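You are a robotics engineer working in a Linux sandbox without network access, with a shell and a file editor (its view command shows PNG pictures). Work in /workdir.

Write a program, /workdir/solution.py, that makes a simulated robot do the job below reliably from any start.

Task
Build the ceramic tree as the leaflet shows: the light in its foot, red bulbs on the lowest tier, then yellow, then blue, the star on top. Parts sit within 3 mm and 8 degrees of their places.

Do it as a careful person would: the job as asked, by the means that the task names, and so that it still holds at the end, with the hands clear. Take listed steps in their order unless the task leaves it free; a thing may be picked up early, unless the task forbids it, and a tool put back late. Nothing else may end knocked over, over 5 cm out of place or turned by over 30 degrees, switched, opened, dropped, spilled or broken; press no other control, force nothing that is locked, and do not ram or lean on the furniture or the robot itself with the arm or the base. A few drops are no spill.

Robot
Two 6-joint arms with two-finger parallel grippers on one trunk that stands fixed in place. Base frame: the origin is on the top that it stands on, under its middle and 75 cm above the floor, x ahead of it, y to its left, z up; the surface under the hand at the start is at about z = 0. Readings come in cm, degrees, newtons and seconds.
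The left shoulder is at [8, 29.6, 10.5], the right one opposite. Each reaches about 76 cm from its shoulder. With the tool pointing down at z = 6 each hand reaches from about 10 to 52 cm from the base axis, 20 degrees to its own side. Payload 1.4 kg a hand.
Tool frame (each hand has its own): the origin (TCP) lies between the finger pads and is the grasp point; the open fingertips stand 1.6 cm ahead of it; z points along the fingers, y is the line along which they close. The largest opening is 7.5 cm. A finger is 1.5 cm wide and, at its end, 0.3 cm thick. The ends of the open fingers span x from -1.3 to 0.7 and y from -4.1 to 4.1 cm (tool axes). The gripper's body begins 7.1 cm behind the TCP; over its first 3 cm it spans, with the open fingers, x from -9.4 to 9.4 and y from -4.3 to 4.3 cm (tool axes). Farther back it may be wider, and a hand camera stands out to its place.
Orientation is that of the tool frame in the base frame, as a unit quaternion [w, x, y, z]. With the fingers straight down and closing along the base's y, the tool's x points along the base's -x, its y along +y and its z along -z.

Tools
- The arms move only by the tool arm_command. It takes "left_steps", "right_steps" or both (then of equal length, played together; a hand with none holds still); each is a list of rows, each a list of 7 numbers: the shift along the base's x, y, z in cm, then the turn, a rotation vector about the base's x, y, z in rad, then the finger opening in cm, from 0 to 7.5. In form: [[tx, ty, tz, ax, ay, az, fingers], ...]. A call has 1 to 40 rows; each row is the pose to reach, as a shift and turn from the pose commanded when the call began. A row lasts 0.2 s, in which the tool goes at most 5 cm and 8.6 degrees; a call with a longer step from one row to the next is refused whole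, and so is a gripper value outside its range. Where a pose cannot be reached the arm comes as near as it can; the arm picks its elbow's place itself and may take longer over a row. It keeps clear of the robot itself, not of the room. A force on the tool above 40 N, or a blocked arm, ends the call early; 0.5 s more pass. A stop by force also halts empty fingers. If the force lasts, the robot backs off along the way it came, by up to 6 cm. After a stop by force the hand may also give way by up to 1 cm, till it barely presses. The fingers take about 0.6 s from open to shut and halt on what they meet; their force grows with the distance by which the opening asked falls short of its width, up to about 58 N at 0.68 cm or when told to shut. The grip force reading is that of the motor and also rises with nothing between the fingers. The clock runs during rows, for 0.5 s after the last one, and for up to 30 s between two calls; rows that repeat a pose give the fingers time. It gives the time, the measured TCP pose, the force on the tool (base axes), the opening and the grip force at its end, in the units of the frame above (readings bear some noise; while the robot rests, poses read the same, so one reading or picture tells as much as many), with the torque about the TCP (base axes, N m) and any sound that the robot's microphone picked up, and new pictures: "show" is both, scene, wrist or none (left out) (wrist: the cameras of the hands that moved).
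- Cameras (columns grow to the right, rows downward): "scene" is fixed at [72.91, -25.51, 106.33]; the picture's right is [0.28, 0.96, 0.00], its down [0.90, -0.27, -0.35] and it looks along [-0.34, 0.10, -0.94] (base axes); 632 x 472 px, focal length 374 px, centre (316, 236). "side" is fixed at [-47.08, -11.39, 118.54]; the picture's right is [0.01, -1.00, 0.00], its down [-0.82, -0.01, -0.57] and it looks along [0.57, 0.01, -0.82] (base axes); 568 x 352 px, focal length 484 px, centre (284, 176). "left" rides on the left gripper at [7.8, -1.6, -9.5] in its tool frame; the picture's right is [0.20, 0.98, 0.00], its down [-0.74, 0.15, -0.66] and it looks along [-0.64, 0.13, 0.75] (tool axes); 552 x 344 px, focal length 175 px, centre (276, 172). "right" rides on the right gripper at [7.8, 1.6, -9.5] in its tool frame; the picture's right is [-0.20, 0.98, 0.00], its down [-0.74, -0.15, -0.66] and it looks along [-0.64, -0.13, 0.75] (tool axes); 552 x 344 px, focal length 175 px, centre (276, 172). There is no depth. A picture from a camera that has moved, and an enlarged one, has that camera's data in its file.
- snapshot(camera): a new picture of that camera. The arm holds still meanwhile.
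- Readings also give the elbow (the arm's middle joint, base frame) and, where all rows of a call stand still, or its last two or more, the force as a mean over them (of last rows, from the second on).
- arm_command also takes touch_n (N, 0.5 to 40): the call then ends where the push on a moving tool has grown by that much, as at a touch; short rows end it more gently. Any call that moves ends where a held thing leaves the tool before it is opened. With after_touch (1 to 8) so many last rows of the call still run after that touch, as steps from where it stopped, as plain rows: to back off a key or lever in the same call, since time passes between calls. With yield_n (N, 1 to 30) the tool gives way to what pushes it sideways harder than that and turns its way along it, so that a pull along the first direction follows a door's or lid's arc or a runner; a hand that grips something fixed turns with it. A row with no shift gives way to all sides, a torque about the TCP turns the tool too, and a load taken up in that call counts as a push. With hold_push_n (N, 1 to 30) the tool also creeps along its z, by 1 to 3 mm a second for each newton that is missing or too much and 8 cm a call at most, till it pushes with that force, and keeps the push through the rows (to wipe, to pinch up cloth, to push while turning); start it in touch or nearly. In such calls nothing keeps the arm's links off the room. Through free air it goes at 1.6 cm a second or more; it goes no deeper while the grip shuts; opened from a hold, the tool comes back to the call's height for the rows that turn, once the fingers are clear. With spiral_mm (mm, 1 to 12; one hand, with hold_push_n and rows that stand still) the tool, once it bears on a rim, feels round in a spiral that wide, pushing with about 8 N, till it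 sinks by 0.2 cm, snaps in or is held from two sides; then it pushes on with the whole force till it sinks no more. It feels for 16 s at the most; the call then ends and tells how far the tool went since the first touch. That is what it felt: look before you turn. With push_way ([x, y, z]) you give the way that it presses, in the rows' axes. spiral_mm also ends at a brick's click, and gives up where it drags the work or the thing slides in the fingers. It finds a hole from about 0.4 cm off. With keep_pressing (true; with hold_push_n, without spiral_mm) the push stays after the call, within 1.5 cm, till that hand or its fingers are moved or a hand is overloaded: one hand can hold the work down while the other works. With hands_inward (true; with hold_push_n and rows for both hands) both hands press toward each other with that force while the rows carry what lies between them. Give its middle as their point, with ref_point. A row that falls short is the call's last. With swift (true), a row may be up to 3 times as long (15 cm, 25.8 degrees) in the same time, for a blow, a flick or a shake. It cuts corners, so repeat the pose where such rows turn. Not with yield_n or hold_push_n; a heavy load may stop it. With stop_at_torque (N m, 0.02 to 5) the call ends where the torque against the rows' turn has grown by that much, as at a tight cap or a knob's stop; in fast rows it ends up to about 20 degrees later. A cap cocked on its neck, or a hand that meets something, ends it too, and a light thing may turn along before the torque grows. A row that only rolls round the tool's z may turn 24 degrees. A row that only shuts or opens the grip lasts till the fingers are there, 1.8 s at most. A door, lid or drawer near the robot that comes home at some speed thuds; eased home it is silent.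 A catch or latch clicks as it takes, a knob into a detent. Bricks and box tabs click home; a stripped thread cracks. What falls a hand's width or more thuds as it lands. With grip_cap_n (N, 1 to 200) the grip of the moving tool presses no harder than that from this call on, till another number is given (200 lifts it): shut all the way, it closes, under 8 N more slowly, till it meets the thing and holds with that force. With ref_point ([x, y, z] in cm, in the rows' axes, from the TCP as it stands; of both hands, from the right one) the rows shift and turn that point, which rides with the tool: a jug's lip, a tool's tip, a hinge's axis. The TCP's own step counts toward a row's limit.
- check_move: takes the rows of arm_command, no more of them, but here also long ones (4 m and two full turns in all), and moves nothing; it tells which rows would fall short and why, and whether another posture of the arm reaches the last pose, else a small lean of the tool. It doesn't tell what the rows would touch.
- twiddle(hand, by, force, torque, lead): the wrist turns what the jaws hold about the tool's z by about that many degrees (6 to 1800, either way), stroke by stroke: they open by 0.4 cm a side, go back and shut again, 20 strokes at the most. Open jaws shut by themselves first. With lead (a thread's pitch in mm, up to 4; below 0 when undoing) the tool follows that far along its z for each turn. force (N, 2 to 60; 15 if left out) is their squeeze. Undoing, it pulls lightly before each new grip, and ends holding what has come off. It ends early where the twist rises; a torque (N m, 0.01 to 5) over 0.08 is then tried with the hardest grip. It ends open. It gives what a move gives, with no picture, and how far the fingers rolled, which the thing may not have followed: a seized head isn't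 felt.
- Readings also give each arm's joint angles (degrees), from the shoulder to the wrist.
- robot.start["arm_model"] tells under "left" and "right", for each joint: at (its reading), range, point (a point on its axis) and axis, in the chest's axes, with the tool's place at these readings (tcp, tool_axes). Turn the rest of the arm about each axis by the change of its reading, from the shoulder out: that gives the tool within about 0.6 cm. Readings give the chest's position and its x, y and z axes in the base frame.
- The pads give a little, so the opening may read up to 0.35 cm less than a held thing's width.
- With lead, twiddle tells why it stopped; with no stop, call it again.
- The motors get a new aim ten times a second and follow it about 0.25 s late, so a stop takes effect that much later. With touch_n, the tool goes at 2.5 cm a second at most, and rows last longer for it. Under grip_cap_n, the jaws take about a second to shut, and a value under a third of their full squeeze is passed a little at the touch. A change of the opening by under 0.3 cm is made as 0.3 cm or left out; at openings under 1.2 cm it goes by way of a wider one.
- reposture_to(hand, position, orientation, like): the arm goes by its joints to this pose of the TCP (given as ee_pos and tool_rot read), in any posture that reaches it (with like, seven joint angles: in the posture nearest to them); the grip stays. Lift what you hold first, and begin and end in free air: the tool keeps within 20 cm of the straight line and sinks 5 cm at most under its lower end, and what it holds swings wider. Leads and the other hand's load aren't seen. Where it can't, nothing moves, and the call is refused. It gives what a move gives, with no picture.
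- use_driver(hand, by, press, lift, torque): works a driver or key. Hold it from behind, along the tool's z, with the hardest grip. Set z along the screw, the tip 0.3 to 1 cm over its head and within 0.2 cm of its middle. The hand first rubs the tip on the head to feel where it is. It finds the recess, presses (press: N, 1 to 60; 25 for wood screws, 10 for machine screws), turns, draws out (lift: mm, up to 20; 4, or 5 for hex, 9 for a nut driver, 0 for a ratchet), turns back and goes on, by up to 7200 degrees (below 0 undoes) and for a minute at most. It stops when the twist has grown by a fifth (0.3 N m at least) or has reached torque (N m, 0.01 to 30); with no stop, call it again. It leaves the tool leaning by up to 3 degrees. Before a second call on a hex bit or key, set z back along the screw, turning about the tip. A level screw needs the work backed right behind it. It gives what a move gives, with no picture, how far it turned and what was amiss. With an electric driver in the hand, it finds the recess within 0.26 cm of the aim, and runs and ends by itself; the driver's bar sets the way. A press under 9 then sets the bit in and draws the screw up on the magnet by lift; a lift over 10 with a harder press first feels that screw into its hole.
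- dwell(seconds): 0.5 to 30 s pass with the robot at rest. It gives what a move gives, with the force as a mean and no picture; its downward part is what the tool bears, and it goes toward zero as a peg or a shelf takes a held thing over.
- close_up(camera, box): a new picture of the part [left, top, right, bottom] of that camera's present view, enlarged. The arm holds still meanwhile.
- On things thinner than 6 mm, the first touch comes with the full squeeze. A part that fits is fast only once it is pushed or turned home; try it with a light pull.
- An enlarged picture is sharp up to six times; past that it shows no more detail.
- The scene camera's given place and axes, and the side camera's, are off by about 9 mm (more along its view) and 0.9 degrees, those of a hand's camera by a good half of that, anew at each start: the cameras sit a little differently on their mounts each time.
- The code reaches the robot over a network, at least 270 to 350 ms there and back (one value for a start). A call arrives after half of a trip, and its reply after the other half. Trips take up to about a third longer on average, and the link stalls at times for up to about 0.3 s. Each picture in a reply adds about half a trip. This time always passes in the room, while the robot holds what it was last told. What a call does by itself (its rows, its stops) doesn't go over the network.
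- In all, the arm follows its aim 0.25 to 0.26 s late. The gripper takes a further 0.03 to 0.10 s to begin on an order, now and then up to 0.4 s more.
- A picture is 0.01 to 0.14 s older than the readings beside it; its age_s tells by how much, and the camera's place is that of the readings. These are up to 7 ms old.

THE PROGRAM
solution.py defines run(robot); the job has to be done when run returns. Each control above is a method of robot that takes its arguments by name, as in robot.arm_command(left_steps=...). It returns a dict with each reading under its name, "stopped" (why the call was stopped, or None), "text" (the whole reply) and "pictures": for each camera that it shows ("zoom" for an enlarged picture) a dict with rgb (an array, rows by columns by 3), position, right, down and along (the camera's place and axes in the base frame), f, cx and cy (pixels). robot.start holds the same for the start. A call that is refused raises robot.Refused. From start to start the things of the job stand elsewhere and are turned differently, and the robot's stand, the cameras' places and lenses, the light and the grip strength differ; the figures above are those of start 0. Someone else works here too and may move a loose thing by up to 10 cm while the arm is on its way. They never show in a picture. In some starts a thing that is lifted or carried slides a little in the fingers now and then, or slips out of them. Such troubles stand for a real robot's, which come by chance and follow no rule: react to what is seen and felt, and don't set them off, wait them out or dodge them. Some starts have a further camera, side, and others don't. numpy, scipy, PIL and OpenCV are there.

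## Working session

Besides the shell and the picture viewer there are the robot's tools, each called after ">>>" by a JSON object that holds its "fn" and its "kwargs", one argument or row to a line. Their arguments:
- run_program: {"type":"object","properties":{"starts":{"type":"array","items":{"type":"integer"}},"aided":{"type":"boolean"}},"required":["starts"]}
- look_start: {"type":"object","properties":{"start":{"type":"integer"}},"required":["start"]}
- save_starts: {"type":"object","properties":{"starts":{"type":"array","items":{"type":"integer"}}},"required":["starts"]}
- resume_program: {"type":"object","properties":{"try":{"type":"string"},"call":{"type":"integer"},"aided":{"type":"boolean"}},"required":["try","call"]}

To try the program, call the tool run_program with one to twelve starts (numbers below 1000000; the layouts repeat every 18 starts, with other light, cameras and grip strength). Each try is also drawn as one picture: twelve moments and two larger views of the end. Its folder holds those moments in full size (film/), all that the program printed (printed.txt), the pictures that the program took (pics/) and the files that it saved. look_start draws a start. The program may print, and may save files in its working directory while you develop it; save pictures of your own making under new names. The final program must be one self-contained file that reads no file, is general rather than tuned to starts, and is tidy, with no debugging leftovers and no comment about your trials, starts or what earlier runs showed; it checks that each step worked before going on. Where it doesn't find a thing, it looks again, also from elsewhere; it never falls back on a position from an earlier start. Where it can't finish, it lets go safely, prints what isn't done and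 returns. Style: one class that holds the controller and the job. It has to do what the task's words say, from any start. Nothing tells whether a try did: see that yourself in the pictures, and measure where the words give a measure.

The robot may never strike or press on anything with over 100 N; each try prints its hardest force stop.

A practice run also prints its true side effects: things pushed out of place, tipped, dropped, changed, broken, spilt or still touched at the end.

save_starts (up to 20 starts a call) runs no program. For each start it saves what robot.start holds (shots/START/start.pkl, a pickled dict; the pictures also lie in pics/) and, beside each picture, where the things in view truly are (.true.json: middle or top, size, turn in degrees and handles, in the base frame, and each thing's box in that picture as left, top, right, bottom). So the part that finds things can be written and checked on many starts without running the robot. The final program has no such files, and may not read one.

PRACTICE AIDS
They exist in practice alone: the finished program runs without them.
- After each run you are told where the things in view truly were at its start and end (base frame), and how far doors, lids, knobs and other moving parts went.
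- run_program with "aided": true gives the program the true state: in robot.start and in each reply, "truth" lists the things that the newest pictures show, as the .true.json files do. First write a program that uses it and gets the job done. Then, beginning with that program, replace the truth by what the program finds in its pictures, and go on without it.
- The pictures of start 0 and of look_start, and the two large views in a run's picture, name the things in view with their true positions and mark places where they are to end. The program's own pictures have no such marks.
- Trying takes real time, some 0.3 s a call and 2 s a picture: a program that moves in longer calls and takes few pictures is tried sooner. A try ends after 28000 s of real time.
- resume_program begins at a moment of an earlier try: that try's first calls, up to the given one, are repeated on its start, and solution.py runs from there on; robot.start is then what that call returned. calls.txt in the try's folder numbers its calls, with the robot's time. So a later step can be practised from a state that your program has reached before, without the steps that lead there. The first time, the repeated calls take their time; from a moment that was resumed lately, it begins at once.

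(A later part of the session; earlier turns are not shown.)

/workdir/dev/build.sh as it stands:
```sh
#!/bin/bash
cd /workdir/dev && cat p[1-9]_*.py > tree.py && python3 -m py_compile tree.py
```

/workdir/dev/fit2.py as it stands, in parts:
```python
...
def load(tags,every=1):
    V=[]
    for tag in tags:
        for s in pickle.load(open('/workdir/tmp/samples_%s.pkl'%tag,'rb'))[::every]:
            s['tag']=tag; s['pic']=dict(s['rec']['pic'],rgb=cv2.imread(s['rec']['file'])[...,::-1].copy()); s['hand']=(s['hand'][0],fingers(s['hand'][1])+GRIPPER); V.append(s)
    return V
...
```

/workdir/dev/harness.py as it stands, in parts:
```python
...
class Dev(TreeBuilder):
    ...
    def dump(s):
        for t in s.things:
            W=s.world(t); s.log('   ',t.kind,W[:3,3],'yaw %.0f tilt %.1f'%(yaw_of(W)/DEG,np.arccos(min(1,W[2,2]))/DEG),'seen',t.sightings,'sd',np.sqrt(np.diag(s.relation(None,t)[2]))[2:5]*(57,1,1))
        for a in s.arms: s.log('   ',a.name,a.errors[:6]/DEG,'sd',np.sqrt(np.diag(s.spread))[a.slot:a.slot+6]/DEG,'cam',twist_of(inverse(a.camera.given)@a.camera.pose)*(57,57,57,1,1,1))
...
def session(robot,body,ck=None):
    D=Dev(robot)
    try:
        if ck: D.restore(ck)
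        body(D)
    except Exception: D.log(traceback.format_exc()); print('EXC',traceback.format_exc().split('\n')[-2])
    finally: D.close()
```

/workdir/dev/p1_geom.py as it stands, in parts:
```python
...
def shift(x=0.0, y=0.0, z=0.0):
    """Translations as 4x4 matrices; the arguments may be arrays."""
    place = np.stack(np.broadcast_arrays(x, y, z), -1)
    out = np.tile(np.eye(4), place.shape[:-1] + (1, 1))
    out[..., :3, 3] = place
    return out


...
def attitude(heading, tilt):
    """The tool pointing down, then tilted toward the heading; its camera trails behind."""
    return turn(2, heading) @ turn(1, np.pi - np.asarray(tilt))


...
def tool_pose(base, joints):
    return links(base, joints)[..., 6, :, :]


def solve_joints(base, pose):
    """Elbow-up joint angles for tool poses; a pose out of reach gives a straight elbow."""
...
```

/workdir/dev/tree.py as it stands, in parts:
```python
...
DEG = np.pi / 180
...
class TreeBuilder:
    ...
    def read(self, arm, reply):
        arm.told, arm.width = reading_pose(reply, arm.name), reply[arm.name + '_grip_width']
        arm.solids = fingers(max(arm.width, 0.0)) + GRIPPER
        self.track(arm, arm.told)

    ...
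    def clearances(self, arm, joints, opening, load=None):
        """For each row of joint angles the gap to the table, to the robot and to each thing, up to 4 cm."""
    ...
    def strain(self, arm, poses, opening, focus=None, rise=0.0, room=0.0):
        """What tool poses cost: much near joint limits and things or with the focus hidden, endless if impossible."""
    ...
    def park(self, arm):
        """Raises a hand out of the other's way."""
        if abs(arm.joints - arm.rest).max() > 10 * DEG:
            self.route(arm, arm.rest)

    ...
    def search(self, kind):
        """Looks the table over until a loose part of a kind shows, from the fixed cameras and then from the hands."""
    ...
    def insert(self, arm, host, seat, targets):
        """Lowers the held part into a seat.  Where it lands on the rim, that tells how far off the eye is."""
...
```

View /workdir/tmp/m.png

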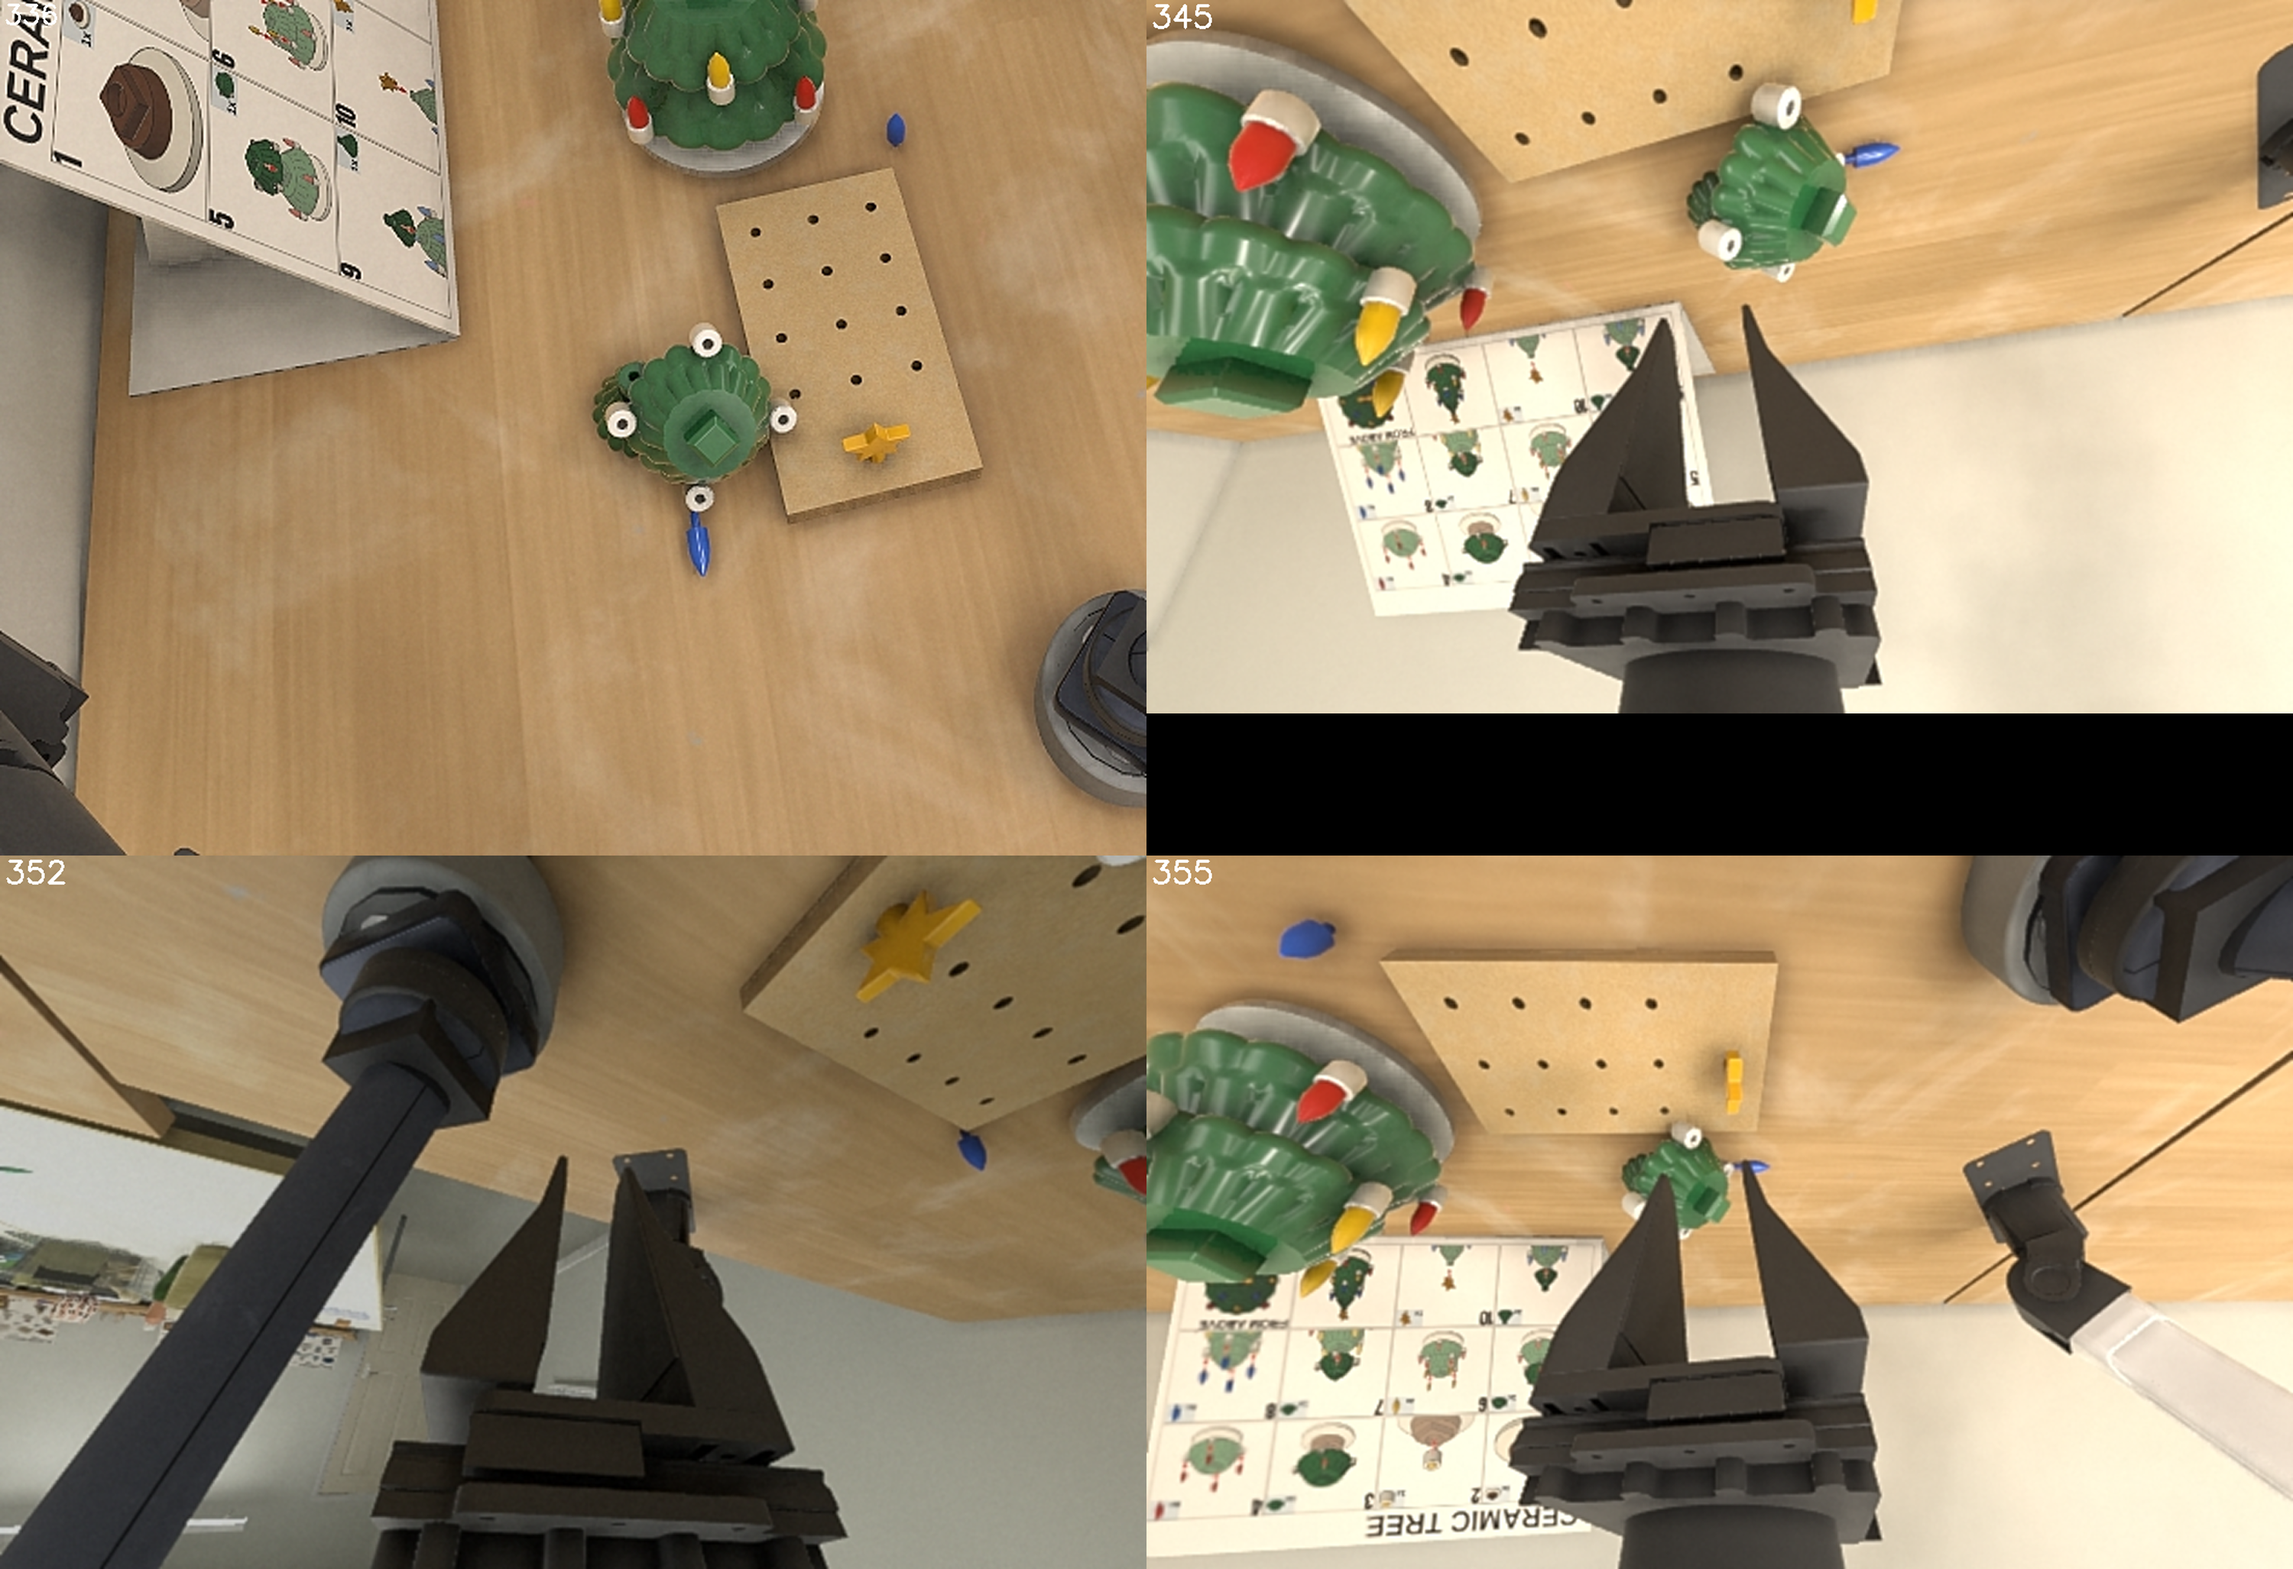

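View /workdir/tmp/lay.png

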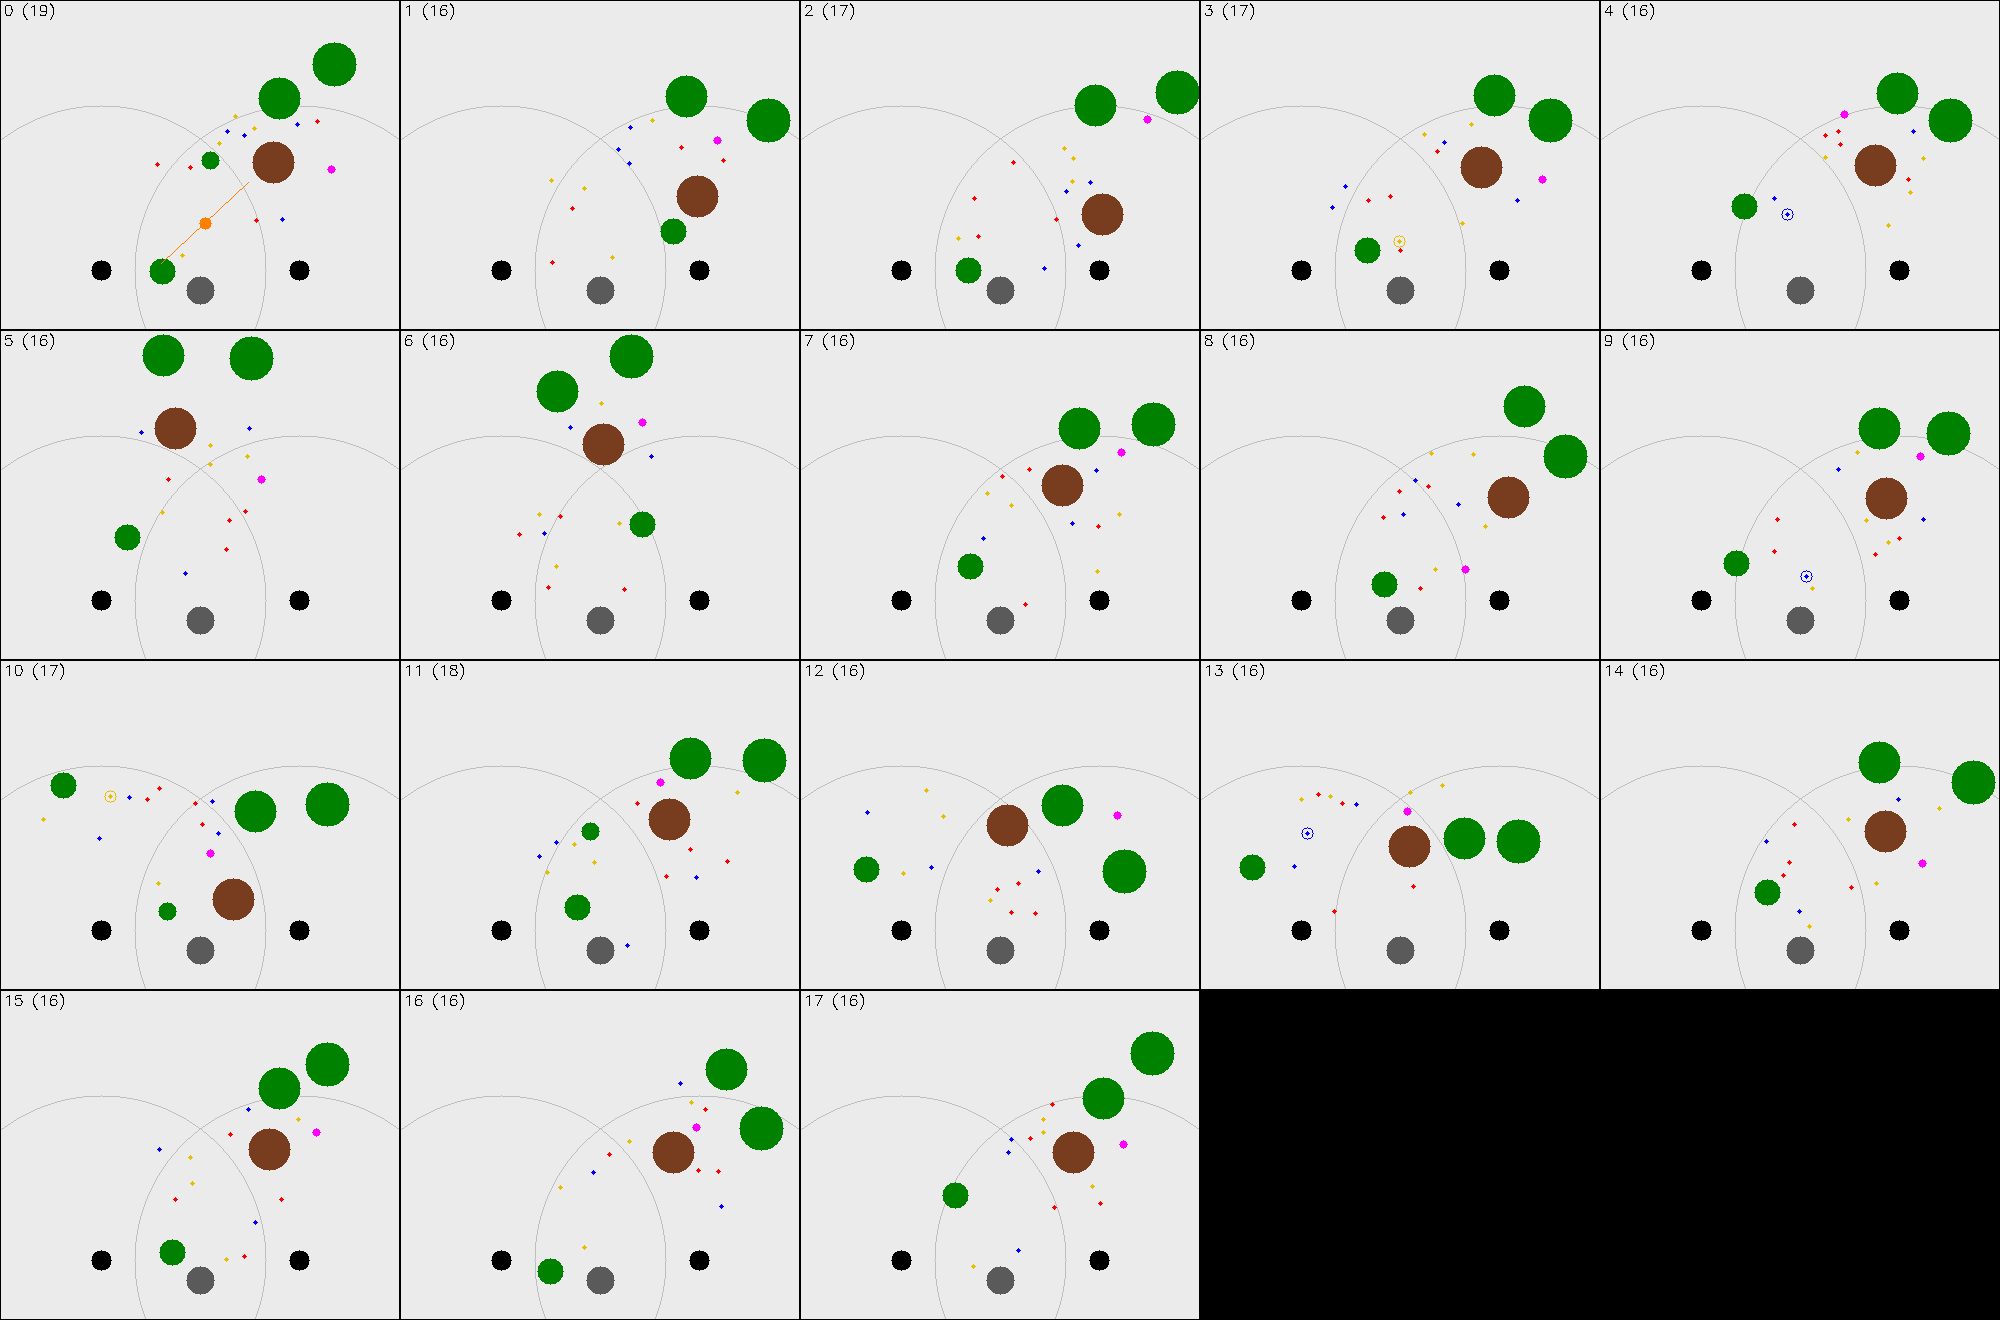

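```bash
cd /workdir; cat > tmp/desc.py <<'E'
import re,sys,numpy as np
for run in sys.argv[1:]:
    L=open('runs/%s/dbg.txt'%run).read().split('\n'); kind=''
    for i,l in enumerate(L):
        if 'PLAN' in l: m=re.search(r'PLAN (.*?) \[.*\] (\w+) tilt (\S+)',l); kind=m[1][:6]+' '+m[3]
        if 'REL aligned' in l:
            s=L[i+1]; 
            if 'slide' not in s: continue
            v=[np.array(x.split(),float) for x in re.findall(r'\[(.*?)\]',s)]
            a=np.array(re.findall(r'\[(.*?)\]',l)[0].split(),float)
            d=[x for x in L[i+2:i+5] if 'REL down' in x]
            if not d: continue
            dn=np.array(re.findall(r'\[(.*?)\]',d[0])[0].split(),float); nxt=L[L.index(d[0])+1]
            print(run[-2:],kind.ljust(12),'al %5.2f %5.2f %5.2f'%tuple(a),'| miss %5.2f %5.2f %5.2f'%tuple(v[1]),'hread %5.2f'%(a[2]+v[0][2]+v[1][2]),'Fz %3.0f'%v[2][2],'| hseen %5.2f'%dn[2],'lat %.2f'%np.hypot(*dn[:2]),'ok' if 'release' in nxt else 'STALL')
E
python3 tmp/desc.py 015_start11 015_start14 015_start7
```

```text
11 light 15     al -0.00  0.03  1.65 | miss  0.04  0.04  0.28 hread  0.08 Fz   4 | hseen  0.08 lat 0.05 ok
11 large  38    al -0.05  0.00  2.13 | miss  0.02 -0.03  0.12 hread -0.08 Fz  -1 | hseen -0.04 lat 0.09 ok
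11 red bu 7     al -0.01  0.04  1.45 | miss  0.05  0.01  0.17 hread -0.03 Fz   3 | hseen -0.01 lat 0.08 ok
11 red bu 15    al -0.10 -0.02  1.33 | miss  0.17  0.06  0.63 hread  0.43 Fz   4 | hseen  0.46 lat 0.99 STALL
11 red bu 15    al  0.03 -0.03  1.62 | miss -0.06  0.10  0.70 hread  0.50 Fz   5 | hseen  0.50 lat 0.11 STALL
11 red bu 15    al  0.33  0.37  1.43 | miss -0.15 -0.05  0.57 hread  0.07 Fz   6 | hseen  0.10 lat 0.32 ok
11 red bu 15    al -0.10 -0.09  1.35 | miss  0.16 -0.01  0.34 hread  0.14 Fz   0 | hseen  0.18 lat 0.16 ok
11 red bu 7     al -0.01 -0.11  1.43 | miss -0.00  0.05  0.13 hread -0.07 Fz   4 | hseen -0.06 lat 0.07 ok
11 medium 30    al  0.05  0.07  2.01 | miss -0.04 -0.05  0.27 hread  0.07 Fz   2 | hseen  0.07 lat 0.02 ok
11 yellow 15    al -0.05 -0.02  1.44 | miss -0.03  0.03  0.90 hread  0.70 Fz   7 | hseen  0.77 lat 0.04 STALL
11 yellow 15    al  0.28  0.14  1.08 | miss -0.03  0.03  0.25 hread -0.20 Fz   1 | hseen -0.23 lat 0.30 ok
11 yellow 22    al -0.01 -0.02  1.59 | miss  0.00  0.07  0.95 hread  0.75 Fz   7 | hseen  0.80 lat 0.07 STALL
11 yellow 22    al  0.29  0.08  1.33 | miss -0.04  0.04  0.14 hread -0.28 Fz   4 | hseen -0.24 lat 0.30 ok
11 yellow 22    al  0.07 -0.00  1.52 | miss -0.06  0.12  0.97 hread  0.77 Fz   8 | hseen  0.82 lat 0.14 STALL
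11 yellow 22    al  0.20 -0.07  1.15 | miss  0.14  0.01  0.42 hread  0.02 Fz   5 | hseen  0.04 lat 0.37 ok
11 yellow 15    al -0.03 -0.09  1.55 | miss -0.05  0.08  0.96 hread  0.76 Fz   5 | hseen  0.80 lat 0.04 STALL
11 yellow 15    al  0.11 -0.16  1.12 | miss  0.16  0.05  0.15 hread -0.27 Fz   1 | hseen -0.25 lat 0.31 ok
11 small  38    al  0.04  0.03  1.86 | miss -0.02  0.05  0.15 hread -0.05 Fz   2 | hseen  0.02 lat 0.08 ok
11 blue b 30    al -0.07 -0.02  1.58 | miss  0.02 -0.04  0.97 hread  0.77 Fz   6 | hseen  0.77 lat 0.06 STALL
11 blue b 30    al  0.33 -0.04  1.30 | miss -0.02  0.01  0.22 hread -0.23 Fz   1 | hseen -0.21 lat 0.34 ok
11 blue b 22    al  0.07  0.01  1.42 | miss -0.00  0.05  0.97 hread  0.77 Fz   3 | hseen  0.82 lat 0.11 STALL
11 blue b 22    al  0.29 -0.12  1.19 | miss  0.02 -0.01  0.49 hread  0.08 Fz   2 | hseen  0.09 lat 0.35 ok
11 blue b 45    al  0.08  0.02  1.70 | miss  0.01 -0.07  0.15 hread -0.05 Fz   1 | hseen -0.03 lat 0.16 ok
11 blue b -30   al -0.10  0.00  1.48 | miss  0.20  0.00  0.37 hread  0.17 Fz   3 | hseen  0.22 lat 0.14 ok
11 tip 30       al  0.02 -0.04  2.06 | miss -0.00  0.12  1.53 hread  1.33 Fz   5 | hseen  1.39 lat 0.24 STALL
11 tip 30       al  0.25 -0.02  1.96 | miss  0.04  0.06  0.98 hread  0.62 Fz   1 | hseen  0.71 lat 0.52 STALL
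11 tip 30       al  0.32 -0.04  1.60 | miss -0.10  0.04  0.63 hread  0.13 Fz   2 | hseen  0.17 lat 0.25 ok
11 star 38      al  0.01 -0.01  1.42 | miss  0.05 -0.01  0.19 hread -0.01 Fz   2 | hseen  0.01 lat 0.11 ok
14 light 7      al -0.03 -0.04  1.66 | miss  0.03 -0.02  0.37 hread  0.17 Fz   6 | hseen  0.19 lat 0.04 ok
14 large  30    al  0.07  0.02  2.13 | miss  0.02 -0.04  0.08 hread -0.12 Fz  -1 | hseen -0.11 lat 0.19 ok
14 red bu 15    al  0.04  0.01  1.61 | miss  0.09  0.02  0.07 hread -0.13 Fz   2 | hseen -0.08 lat 0.22 ok
14 red bu 15    al  0.03  0.01  1.69 | miss -0.01  0.01  0.97 hread  0.77 Fz   9 | hseen  0.80 lat 0.09 STALL
14 red bu 15    al  0.15  0.19  1.46 | miss -0.07 -0.03  0.16 hread -0.26 Fz   4 | hseen -0.23 lat 0.23 ok
14 red bu 15    al  0.00  0.05  1.54 | miss  0.08 -0.04  0.11 hread -0.09 Fz   3 | hseen -0.07 lat 0.12 ok
14 red bu 7     al -0.02 -0.06  1.56 | miss -0.02 -0.00  0.19 hread -0.01 Fz   4 | hseen  0.03 lat 0.09 ok
14 medium 30    al -0.02 -0.00  1.98 | miss -0.04  0.01  0.21 hread  0.01 Fz  -0 | hseen  0.00 lat 0.01 ok
14 yellow 15    al  0.03 -0.08  1.59 | miss  0.05  0.04  0.15 hread -0.05 Fz   4 | hseen -0.03 lat 0.14 ok
14 yellow 7     al  0.03  0.05  1.43 | miss -0.07  0.00  0.14 hread -0.06 Fz  -1 | hseen -0.04 lat 0.05 ok
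14 yellow 30    al -0.02 -0.02  1.49 | miss  0.21  0.04  0.34 hread  0.14 Fz   4 | hseen  0.18 lat 0.27 ok
14 yellow 15    al -0.04  0.01  1.38 | miss  0.30 -0.13  0.91 hread  0.71 Fz   6 | hseen  0.68 lat 0.46 STALL
14 yellow 15    al  0.29 -0.20  1.12 | miss  0.30 -0.23  0.99 hread  0.49 Fz   6 | hseen  0.51 lat 0.77 STALL
14 yellow 15    al  0.41 -0.16  1.26 | miss  0.14 -0.15  1.15 hread  0.65 Fz   7 | hseen  0.65 lat 0.69 STALL
14 yellow 15    al  0.25 -0.32  1.20 | miss  0.16 -0.12  1.10 hread  0.60 Fz   7 | hseen  0.54 lat 0.10 STALL
14 yellow 15    al  0.44 -0.41  1.11 | miss  0.14 -0.08  1.13 hread  0.63 Fz   8 | hseen  0.54 lat 0.17 STALL
14 yellow 15    al  0.43 -0.41  1.16 | miss  0.18 -0.06  1.10 hread  0.60 Fz   6 | hseen  0.39 lat 0.68 STALL
14 yellow 15    al  0.04  0.01  1.55 | miss -0.01 -0.01  0.88 hread  0.68 Fz   8 | hseen  0.60 lat 0.06 STALL
14 yellow 15    al  0.26 -0.27  1.09 | miss  0.01  0.06  0.46 hread -0.04 Fz   5 | hseen -0.03 lat 0.34 ok
14 small  30    al  0.03 -0.11  2.10 | miss -0.02  0.12  0.23 hread  0.03 Fz   2 | hseen  0.08 lat 0.07 ok
14 blue b 22    al  0.05  0.00  1.51 | miss  0.05  0.09  0.28 hread  0.08 Fz   2 | hseen  0.11 lat 0.14 ok
14 blue b 22    al  0.05 -0.02  1.54 | miss  0.01  0.02  0.07 hread -0.13 Fz   1 | hseen -0.11 lat 0.17 ok
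14 blue b 38    al -0.01 -0.02  1.44 | miss  0.22  0.06  0.99 hread  0.79 Fz   4 | hseen  0.67 lat 0.56 STALL
14 blue b 38    al  0.24  0.31  1.24 | miss  0.10 -0.02  0.26 hread -0.24 Fz   3 | hseen -0.22 lat 0.51 ok
14 blue b -30   al  0.05  0.01  1.52 | miss  0.06  0.02  0.56 hread  0.36 Fz   2 | hseen  0.35 lat 0.09 ok
14 tip 30       al  0.07 -0.06  2.09 | miss  0.04 -0.01  1.93 hread  1.73 Fz   8 | hseen  1.87 lat 0.44 STALL
14 tip 30       al -0.25 -0.12  2.48 | miss -0.18  0.05  1.28 hread  1.38 Fz   7 | hseen  1.44 lat 0.35 STALL
14 tip 30       al  0.07  0.01  1.85 | miss  0.17  0.01  2.06 hread  1.75 Fz   7 | hseen  1.87 lat 0.58 STALL
14 tip 30       al -0.32 -0.01  2.32 | miss -0.14 -0.03  1.28 hread  1.38 Fz   6 | hseen  1.44 lat 0.33 STALL
14 tip 30       al  0.02  0.09  1.94 | miss  0.07  0.08  2.05 hread  1.74 Fz   7 | hseen  1.86 lat 0.43 STALL
14 tip 30       al -0.01 -0.03  2.49 | miss  0.17 -0.01  1.67 hread  1.77 Fz   7 | hseen  1.87 lat 0.37 STALL
14 tip 38       al -0.02  0.02  2.05 | miss  0.19  0.07  1.98 hread  1.78 Fz   8 | hseen  1.91 lat 0.54 STALL
14 tip 38       al -0.38 -0.10  2.36 | miss -0.12 -0.02  1.30 hread  1.40 Fz   5 | hseen  1.45 lat 0.39 STALL
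14 tip 38       al  0.17  0.02  2.03 | miss  0.23  0.02  2.14 hread  1.84 Fz   8 | hseen  1.95 lat 0.75 STALL
14 tip 38       al -0.23 -0.10  2.37 | miss -0.17 -0.05  1.45 hread  1.55 Fz   6 | hseen  1.59 lat 0.30 STALL
14 tip 38       al -0.06 -0.01  2.16 | miss  0.22  0.01  1.96 hread  1.80 Fz   7 | hseen  1.90 lat 0.49 STALL
14 tip 38       al -0.22 -0.12  2.44 | miss -0.21 -0.00  1.39 hread  1.49 Fz   5 | hseen  1.53 lat 0.34 STALL
14 tip 38       al -0.01  0.01  1.93 | miss  0.12  0.03  1.98 hread  1.78 Fz   8 | hseen  1.90 lat 0.38 STALL
14 tip 38       al -0.36 -0.12  2.33 | miss -0.15  0.01  1.30 hread  1.40 Fz   6 | hseen  1.45 lat 0.40 STALL
14 tip 38       al  0.16  0.05  1.92 | miss -0.02  0.05  2.11 hread  1.81 Fz   8 | hseen  1.91 lat 0.49 STALL
14 tip 38       al -0.25  0.09  2.40 | miss -0.30 -0.10  1.31 hread  1.41 Fz   6 | hseen  1.45 lat 0.41 STALL
14 tip 38       al -0.01  0.37  1.96 | miss  0.23  0.05  2.12 hread  1.82 Fz   8 | hseen  1.95 lat 0.77 STALL
14 tip 38       al -0.29  0.17  2.45 | miss -0.29 -0.15  1.32 hread  1.42 Fz   7 | hseen  1.46 lat 0.43 STALL
14 tip 38       al -0.10  0.03  1.91 | miss  0.28  0.05  2.01 hread  1.81 Fz   8 | hseen  1.92 lat 0.55 STALL
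14 tip 38       al -0.35 -0.15  2.35 | miss -0.19  0.03  1.37 hread  1.47 Fz   6 | hseen  1.47 lat 0.43 STALL
14 tip 38       al  0.04  0.08  1.92 | miss  0.13  0.01  2.11 hread  1.83 Fz   8 | hseen  1.96 lat 0.57 STALL
14 tip 38       al -0.41 -0.14  2.37 | miss -0.17  0.06  1.30 hread  1.40 Fz   7 | hseen  1.47 lat 0.43 STALL
14 tip 38       al  0.01 -0.22  1.94 | miss  0.09  0.05  2.08 hread  1.79 Fz   8 | hseen  1.94 lat 0.45 STALL
14 tip 38       al -0.29 -0.56  2.43 | miss  0.15  0.04  1.71 hread  1.81 Fz   7 | hseen  1.91 lat 0.51 STALL
14 tip 38       al -0.05  0.03  2.03 | miss  0.08  0.08  2.00 hread  1.80 Fz   8 | hseen  1.93 lat 0.39 STALL
14 tip 38       al -0.29 -0.16  2.35 | miss -0.04  0.06  1.64 hread  1.74 Fz   7 | hseen  1.82 lat 0.15 STALL
14 tip 38       al -0.18 -0.13  2.35 | miss -0.15 -0.01  1.63 hread  1.70 Fz   7 | hseen  1.80 lat 0.16 STALL
14 tip 38       al -0.20  0.16  2.36 | miss  0.05  0.02  1.77 hread  1.81 Fz   7 | hseen  1.90 lat 0.27 STALL
14 tip 38       al -0.25 -0.19  2.39 | miss -0.02  0.01  1.66 hread  1.76 Fz   8 | hseen  1.85 lat 0.15 STALL
14 tip 38       al -0.08  0.22  2.39 | miss  0.15 -0.01  1.71 hread  1.81 Fz   8 | hseen  1.93 lat 0.47 STALL
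14 tip 38       al  0.02 -0.03  2.08 | miss -0.00  0.01  2.04 hread  1.84 Fz   8 | hseen  1.93 lat 0.37 STALL
14 tip 38       al -0.34 -0.11  2.23 | miss -0.21 -0.02  1.41 hread  1.51 Fz   7 | hseen  1.48 lat 0.46 STALL
14 tip 38       al  0.25  0.03  2.02 | miss  0.11 -0.00  2.13 hread  1.85 Fz   8 | hseen  1.99 lat 0.72 STALL
14 tip 38       al -0.42 -0.23  2.30 | miss -0.17  0.07  1.32 hread  1.42 Fz   5 | hseen  1.47 lat 0.44 STALL
14 tip 38       al  0.03  0.06  1.91 | miss -0.04  0.01  2.11 hread  1.83 Fz   8 | hseen  1.94 lat 0.34 STALL
14 tip 38       al -0.42 -0.34  2.27 | miss  0.23  0.03  1.71 hread  1.81 Fz   7 | hseen  1.90 lat 0.27 STALL
14 tip 38       al  0.00  0.07  2.05 | miss  0.13  0.08  2.02 hread  1.82 Fz   9 | hseen  1.95 lat 0.51 STALL
14 tip 38       al -0.31 -0.07  2.37 | miss -0.24 -0.04  1.41 hread  1.51 Fz   6 | hseen  1.58 lat 0.39 STALL
14 tip 38       al -0.04  0.00  2.12 | miss  0.13  0.04  2.03 hread  1.85 Fz   8 | hseen  1.96 lat 0.46 STALL
14 tip 38       al -0.44 -0.01  2.42 | miss -0.20 -0.07  1.32 hread  1.42 Fz   6 | hseen  1.47 lat 0.45 STALL
14 tip 38       al  0.19 -0.18  1.95 | miss  0.18  0.05  2.13 hread  1.85 Fz   8 | hseen  1.98 lat 0.71 STALL
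14 tip 38       al -0.08 -0.02  2.43 | miss  0.02  0.03  1.71 hread  1.81 Fz   7 | hseen  1.90 lat 0.21 STALL
14 tip 38       al -0.05  0.00  2.09 | miss  0.20  0.06  2.03 hread  1.83 Fz   7 | hseen  1.96 lat 0.51 STALL
14 tip 38       al -0.30 -0.13  2.36 | miss -0.22  0.01  1.46 hread  1.56 Fz   6 | hseen  1.63 lat 0.34 STALL
14 tip 38       al -0.14 -0.03  2.23 | miss -0.37 -0.10  1.71 hread  1.58 Fz   7 | hseen  1.62 lat 0.33 STALL
14 tip 38       al -0.02  0.01  2.15 | miss  0.03  0.03  1.95 hread  1.82 Fz   8 | hseen  1.94 lat 0.34 STALL
14 tip 38       al -0.54 -0.16  2.42 | miss -0.07  0.02  1.32 hread  1.42 Fz   7 | hseen  1.47 lat 0.45 STALL
14 tip 38       al  0.34  0.05  2.03 | miss -0.06 -0.00  2.14 hread  1.85 Fz   9 | hseen  1.96 lat 0.61 STALL
14 tip 38       al  0.03 -0.00  2.00 | miss  0.19  0.04  2.06 hread  1.86 Fz   8 | hseen  1.97 lat 0.58 STALL
14 tip 38       al -0.26 -0.23  2.37 | miss  0.05  0.02  1.71 hread  1.81 Fz   6 | hseen  1.87 lat 0.17 STALL
14 tip 38       al -0.34 -0.03  2.32 | miss -0.25 -0.02  1.31 hread  1.41 Fz   7 | hseen  1.47 lat 0.43 STALL
14 tip 38       al  0.37 -0.01  1.98 | miss  0.21  0.10  2.17 hread  1.89 Fz   8 | hseen  2.01 lat 0.96 STALL
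14 tip 38       al -0.56  0.04  2.45 | miss -0.06 -0.07  1.32 hread  1.42 Fz   6 | hseen  1.48 lat 0.44 STALL
14 tip 38       al  0.08 -0.30  1.97 | miss  0.04  0.00  2.10 hread  1.83 Fz   8 | hseen  1.94 lat 0.49 STALL
14 tip 38       al -0.05 -0.03  2.09 | miss  0.22  0.04  2.03 hread  1.83 Fz   8 | hseen  1.96 lat 0.51 STALL
14 tip 38       al -0.35 -0.17  2.44 | miss -0.18  0.05  1.30 hread  1.40 Fz   6 | hseen  1.48 lat 0.42 STALL
14 tip 38       al  0.13  0.16  1.99 | miss  0.21  0.08  2.12 hread  1.85 Fz   9 | hseen  1.98 lat 0.77 STALL
14 tip 38       al -0.24 -0.10  2.44 | miss -0.23 -0.09  1.44 hread  1.54 Fz   8 | hseen  1.61 lat 0.32 STALL
14 tip 38       al -0.18  0.10  2.11 | miss -0.38 -0.11  1.56 hread  1.42 Fz   8 | hseen  1.47 lat 0.42 STALL
14 tip 38       al  0.27  0.28  2.05 | miss  0.02  0.08  2.12 hread  1.84 Fz   8 | hseen  1.97 lat 0.74 STALL
14 tip 38       al  0.02  0.01  2.11 | miss  0.72  0.18  1.81 hread  1.61 Fz   6 | hseen  1.73 lat 1.21 STALL
14 tip 38       al -0.32 -0.09  2.29 | miss  0.25  0.19  1.42 hread  1.40 Fz   5 | hseen  1.51 lat 0.28 STALL
14 tip 38       al  0.09 -0.05  1.97 | miss  0.12  0.25  1.59 hread  1.35 Fz   6 | hseen  1.47 lat 0.57 STALL
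14 tip 38       al -0.18  0.01  1.96 | miss  0.36  0.10  1.40 hread  1.20 Fz   4 | hseen  1.30 lat 0.57 STALL
14 tip 38       al  0.19  0.06  1.78 | miss  0.09  0.01  1.49 hread  1.04 Fz   5 | hseen  1.15 lat 0.54 STALL
14 tip 38       al  0.25  0.09  1.81 | miss -0.04  0.01  0.47 hread -0.03 Fz   2 | hseen -0.00 lat 0.21 ok
14 star 38      al -0.06 -0.02  1.34 | miss  0.04 -0.01  0.96 hread  0.76 Fz   1 | hseen  0.81 lat 0.17 STALL
14 star 38      al  0.30  0.02  1.35 | miss  0.00 -0.03  0.26 hread -0.08 Fz   3 | hseen -0.07 lat 0.28 ok
t7 light 22     al -0.04 -0.06  1.45 | miss  0.00  0.03  0.27 hread  0.07 Fz   2 | hseen  0.10 lat 0.04 ok
t7 large  38    al -0.01  0.10  1.91 | miss -0.03 -0.05  0.25 hread  0.05 Fz  -2 | hseen  0.07 lat 0.04 ok
t7 red bu 7     al -0.01 -0.02  1.49 | miss -0.24  0.01  0.57 hread  0.37 Fz   5 | hseen  0.35 lat 0.23 ok
t7 red bu 22    al -0.06 -0.05  1.46 | miss  0.00  0.08  1.02 hread  0.82 Fz   7 | hseen  0.84 lat 0.02 STALL
t7 red bu 22    al  0.24  0.07  1.16 | miss -0.02  0.03  0.40 hread  0.02 Fz   3 | hseen  0.03 lat 0.25 ok
t7 red bu 15    al -0.03 -0.04  1.41 | miss  0.08  0.03  0.08 hread -0.12 Fz   1 | hseen -0.12 lat 0.11 ok
t7 red bu 15    al -0.09 -0.06  1.44 | miss  0.04 -0.09  0.70 hread  0.50 Fz   7 | hseen  0.50 lat 0.21 STALL
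t7 red bu 15    al  0.34 -0.22  1.44 | miss -0.18 -0.11  0.36 hread -0.14 Fz   6 | hseen -0.19 lat 0.36 ok
t7 medium 38    al -0.02 -0.04  2.06 | miss -0.02 -0.02  0.22 hread  0.02 Fz   1 | hseen -0.02 lat 0.07 ok
t7 yellow 22    al  0.08 -0.01  1.50 | miss  0.01  0.05  0.21 hread  0.01 Fz   4 | hseen  0.02 lat 0.09 ok
t7 yellow 22    al -0.08  0.00  1.43 | miss  0.03  0.11  1.04 hread  0.84 Fz   6 | hseen  0.50 lat 0.19 STALL
t7 yellow 22    al  0.28  0.02  1.15 | miss -0.13 -0.00  0.54 hread  0.04 Fz   3 | hseen  0.05 lat 0.16 ok
t7 yellow 22    al  0.02 -0.06  1.48 | miss -0.11  0.04  1.14 hread  0.94 Fz   5 | hseen  0.91 lat 0.01 STALL
t7 yellow 22    al  0.06 -0.09  1.36 | miss  0.06  0.03  0.20 hread -0.10 Fz   2 | hseen -0.10 lat 0.16 ok
t7 yellow -30   al -0.03  0.00  1.32 | miss  0.17  0.26  1.01 hread  0.81 Fz   4 | hseen  0.84 lat 0.41 STALL
t7 yellow -30   al -0.01  0.07  1.27 | miss  0.04 -0.00  0.58 hread  0.20 Fz   4 | hseen  0.14 lat 0.14 ok
```

```bash
cd /workdir; grep -h -B2 -A2 "TEXT" runs/015_start1[145]/dbg.txt | cut -c1-220 | head -50; awk '$1<=332' runs/015_start7/dbg.txt | grep -B2 -A2 TEXT | cut -c1-220 | head -30; python3 - <<'E'
import pickle
s=pickle.load(open('/workdir/shots/0/start.pkl','rb')); print(s['text'][:1500]); print(s.keys())
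E
```

```text
 344   696   route right [13.1  6.9 11.2] [85. 15. 91. 61. 27. 63.] miss [-0.04  0.03 -0.13]
 345   698   pic right f174 small:0.97/3 board:0.83/0 !large:0.58/1 foot:0.97/2 !medium:0.53/0 star:0.91/0 blue:0.85/0 red:1.00/0 !yellow:0.60/0 blue:0.69/0 0.4s
 346   699    TEXT right hand out of reach, approached as far as the arm can: row 5 (row 5: the arm would meet the robot's body; short by 1.3 cm and 0.0 degrees)
 346   699   slide [-0.06 -0.04 -4.24] miss [-0.06  0.05  1.25] F [-0. -1. -0.] w 3.67
 347   700   pic right f420 small:0.93/3 star:0.92/0 0.1s
 348   702    TEXT right hand out of reach, approached as far as the arm can: row 2 (row 2: the arm would meet the robot's body; short by 1.1 cm and 0.0 degrees)
 348   702   slide [ 0.   -0.05 -1.15] miss [0.07 0.04 1.17] F [-0.  0.  1.] w 3.67
 349   703   pic right f414 small:0.95/4 star:0.88/0 0.1s
 350   704    TEXT right hand out of reach, approached as far as the arm can: row 2 (row 2: the arm would meet the robot's body; short by 1.0 cm and 0.0 degrees)
 350   704   slide [-0.03 -0.05 -1.14] miss [-0.   -0.    1.13] F [0. 1. 1.] w 3.67
 351   705   pic right f417 small:0.97/1 star:0.92/0 0.2s
 352   706    TEXT right hand out of reach, approached as far as the arm can: row 2 (row 2: the arm would meet the robot's body; short by 1.0 cm and 0.0 degrees)
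 352   706   slide [-0.02  0.01 -1.11] miss [0.01 0.   1.12] F [-0.  0. -1.] w 3.67
 353   707   pic right f419 small:0.96/0 star:0.92/0 0.1s
 354   708    TEXT right hand out of reach, approached as far as the arm can: row 2 (row 2: the arm would meet the robot's body; short by 0.5 cm and 0.0 degrees)
 354   708   slide [-0.02  0.01 -1.11] miss [0.07 0.15 1.08] F [-1.  0.  1.] w 3.67
 355   709   pic right f414 small:0.94/0 star:0.92/0 0.1s
 356   710    TEXT right hand out of reach, approached as far as the arm can: row 2 (row 2: the arm would meet the robot's body; short by 1.1 cm and 0.0 degrees)
 356   710   slide [-0.04 -0.15 -1.09] miss [0.07 0.15 1.09] F [-1. -1.  1.] w 3.67
 357   711   pic right f414 small:0.95/0 star:0.92/0 0.1s
 358   712    TEXT right hand out of reach, approached as far as the arm can: row 2 (row 2: the arm would meet the robot's body; short by 1.1 cm and 0.0 degrees)
 358   712   slide [-0.05 -0.14 -1.08] miss [0.1  0.14 1.08] F [-1. -1. -0.] w 3.67
 359   713   pic right f412 small:0.95/2 star:0.88/0 0.1s
--
 474   958 PLAN blue bulb [ 1.8 -8.2  0. ] right tilt 30 cost 5.6 -> small tier 2 [ 39.8 -25.8  13.3] 0.1s
 475   961   route left [31.5 34.6 40.2] [ 10. -25.  77.  64.  -1.  -0.] miss [ 0.18  0.18 -0.46]
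 476   965    TEXT right hand out of reach, approached as far as the arm can: row 21 (row 21: the arm would meet the robot's body; short by 0.4 cm and 1.0 degrees)
 476   965   route right [ 4.6 -7.  10.2] [104. -15. 123.  65.  28.  78.] miss [3.1  1.29 1.51]
 477   966   pic right f174 blue:1.00/3 board:0.90/2 !large:0.61/0 foot:1.00/1 !small:0.60/0 tip:0.62/0 star:0.82/0 0.2s
 478   967    TEXT right hand out of reach, approached as far as the arm can: row 2 (row 2: the arm would meet the robot's body; short by 2.8 cm and 5.0 degrees)
 478   967   route right [ 4.6 -7.4  9.9] [104. -15. 123.  65.  28.  77.] miss [3.05 0.89 1.15]
 479   969   pic right f174 blue:1.00/0 board:0.96/1 large:0.64/0 foot:1.00/0 small:0.67/0 !tip:0.60/0 star:0.92/0 0.2s
 480   970    TEXT right hand out of reach, approached as far as the arm can: row 2 (row 2: the arm would meet the robot's body; short by 3.1 cm and 5.0 degrees)
 480   970   route right [ 4.6 -7.4  9.9] [104. -15. 123.  65.  28.  78.] miss [3.07 0.89 1.14]
 481   971   pic right f174 blue:1.00/0 board:0.93/1 large:0.63/0 foot:0.94/0 !small:0.60/0 !tip:0.53/0 star:0.92/0 0.2s
 482   972    TEXT right hand out of reach, approached as far as the arm can: row 2 (row 2: the arm would meet the robot's body; short by 0.7 cm and 1.0 degrees)
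 482   972   slide [-3.08 -0.89 -4.56] miss [3.15 1.11 4.42] F [ 0. -0.  0.] w 2.77
 483   973   pic right f699 blue:0.99/1 0.0s
 484   974    TEXT right hand out of reach, approached as far as the arm can: row 3 (row 3: the arm would meet the robot's body; short by 1.4 cm and 1.0 degrees)
 484   974   slide [-3.18 -1.09 -4.44] miss [3.27 0.97 4.17] F [0. 1. 0.] w 2.77
 485   975   pic right f699 blue:1.00/1 0.0s
 486   976    TEXT right hand out of reach, approached as far as the arm can: row 2 (row 2: the arm would meet the robot's body; short by 0.4 cm and 0.0 degrees)
 486   976   slide [-3.3  -0.95 -4.19] miss [3.15 0.85 4.18] F [-0.  1.  1.] w 2.77
 487   977   pic right f699 blue:1.00/1 0.0s
 488   979    TEXT right hand out of reach, approached as far as the arm can: row 2 (row 2: the arm would meet the robot's body; short by 0.4 cm and 0.0 degrees)
 488   979   slide [-3.14 -0.83 -4.17] miss [3.09 0.71 4.04] F [-0.  1.  1.] w 2.77
 489   980   pic right f699 blue:1.00/0 0.0s
 490   981    TEXT right hand out of reach, approached as far as the arm can: row 2 (row 2: the arm would meet the robot's body; short by 0.4 cm and 0.0 degrees)
 490   981   slide [-3.09 -0.69 -4.03] miss [2.94 0.63 3.97] F [-0. -0.  0.] w 2.77
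 491   982   pic right f699 blue:1.00/1 0.0s
 330   677   slide [0. 0. 6.] miss [ 0.12 -0.21 -0.58] F [ 1.  2. -2.] w 2.04
 331   678   pic right f439 small:0.95/2 0.1s
 332   681    TEXT stopped in row 9 (right hand): the held thing left the tool; the commanded pose is now the measured one
 332   681 MISHAP the right arm was stopped: stopped in row 9 (right hand): the held thing left the tool; the commanded pose is now the measured one
clock: 0.0
left_ee_pos: [29.75, 24.46, 13.9]
left_tool_rot: [-0.009, -0.002, 1.0, 0.002]
left_contact_force: [0.9, -0.1, 0.6]
left_wrist_torque: [0.0, 0.0, 0.0]
left_grip_width: 7.5
left_grip_force: 0.0
left_joint angles: [11.1, 4.2, 0.0, 97.2, 79.6, 90.0, 11.3]
left_elbow: [9.91, 29.2, 36.79]
right_ee_pos: [39.66, -29.6, 12.22]
right_tool_rot: [-0.015, 0.002, 1.0, 0.003]
right_contact_force: [0.7, -0.6, 1.1]
right_wrist_torque: [-0.02, -0.02, 0.01]
right_grip_width: 7.5
right_grip_force: 0.1
right_joint angles: [0.4, 26.1, 0.0, 73.3, 82.3, 89.7, 0.6]
right_elbow: [19.59, -29.9, 34.2]
chest position: [0.01, 0.01, 10.5]
chest axes: [[1.0, 0.0, 0.0], [0.0, 1.0, 0.0], [0.0, 0.0, 1.0]]
dict_keys(['stopped', 'text', 'clock', 'left_ee_pos', 'left_tool_rot', 'left_contact_force', 'left_wrist_torque', 'left_grip_width', 'left_grip_force', 'left_joint angles', 'left_elbow', 'right_ee_pos', 'right_tool_rot', 'right_contact_force', 'right_wrist_torque', 'right_grip_width', 'right_grip_force', 'right_joint angles', 'right_elbow', 'chest position', 'chest axes', 'pictures', 'arm_model'])
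```

```bash
cd /workdir; dev/build.sh; cat > solution.py <<'E'
import sys; sys.path.insert(0,'/workdir/dev')
from harness import *
def body(D):
    out=[]; rng=np.random.default_rng(1)
    for arm in D.arms:
        arm.rest=np.array([40*np.sign(arm.base[1]),-25,75,65,0,0])*DEG; D.park(arm)
    for arm in D.arms[::-1]:
        sg=np.sign(arm.base[1]); n=0
        while n<(330 if sg<0 else 90):
            g=shift(rng.uniform(-4,22),rng.uniform(-20,20),rng.uniform(2,14))@attitude(rng.uniform(0,6.28),rng.uniform(-20,50)*DEG)
            if not np.isfinite(D.strain(arm,g[None],4.)[0]): continue
            j=solve_joints(arm.base,g)
            if D.clearances(arm,j[None],4.)[3,0]>3.9 and rng.random()<.75: continue
            v=j.copy(); v[0]=j[0]+sg*35*DEG; v[1]-=8*DEG
            path=np.array([(arm.command+v)/2,v]+[v+(j-v)*s for s in np.linspace(0,1,25)[1:]])
            start,poses=tool_pose(arm.base,arm.command),tool_pose(arm.base,path)
            steps=np.c_[poses[:,:3,3]-start[:3,3],Rotation.from_matrix(poses[:,:3,:3]@start[:3,:3].T).as_rotvec(),np.full(len(path),4.)]
            try: r=D.robot.check_move(**{arm.name+'_steps':steps.tolist()}); out.append((arm.name,path,r['text'],{k:v for k,v in r.items() if k not in('pictures','text')}))
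            except D.robot.Refused as e: out.append((arm.name,path,'REFUSED '+str(e),{}))
            n+=1
    pickle.dump(out,open('probe.pkl','wb'))
def run(robot): session(robot,body)
E
```

```text
(no output)
```

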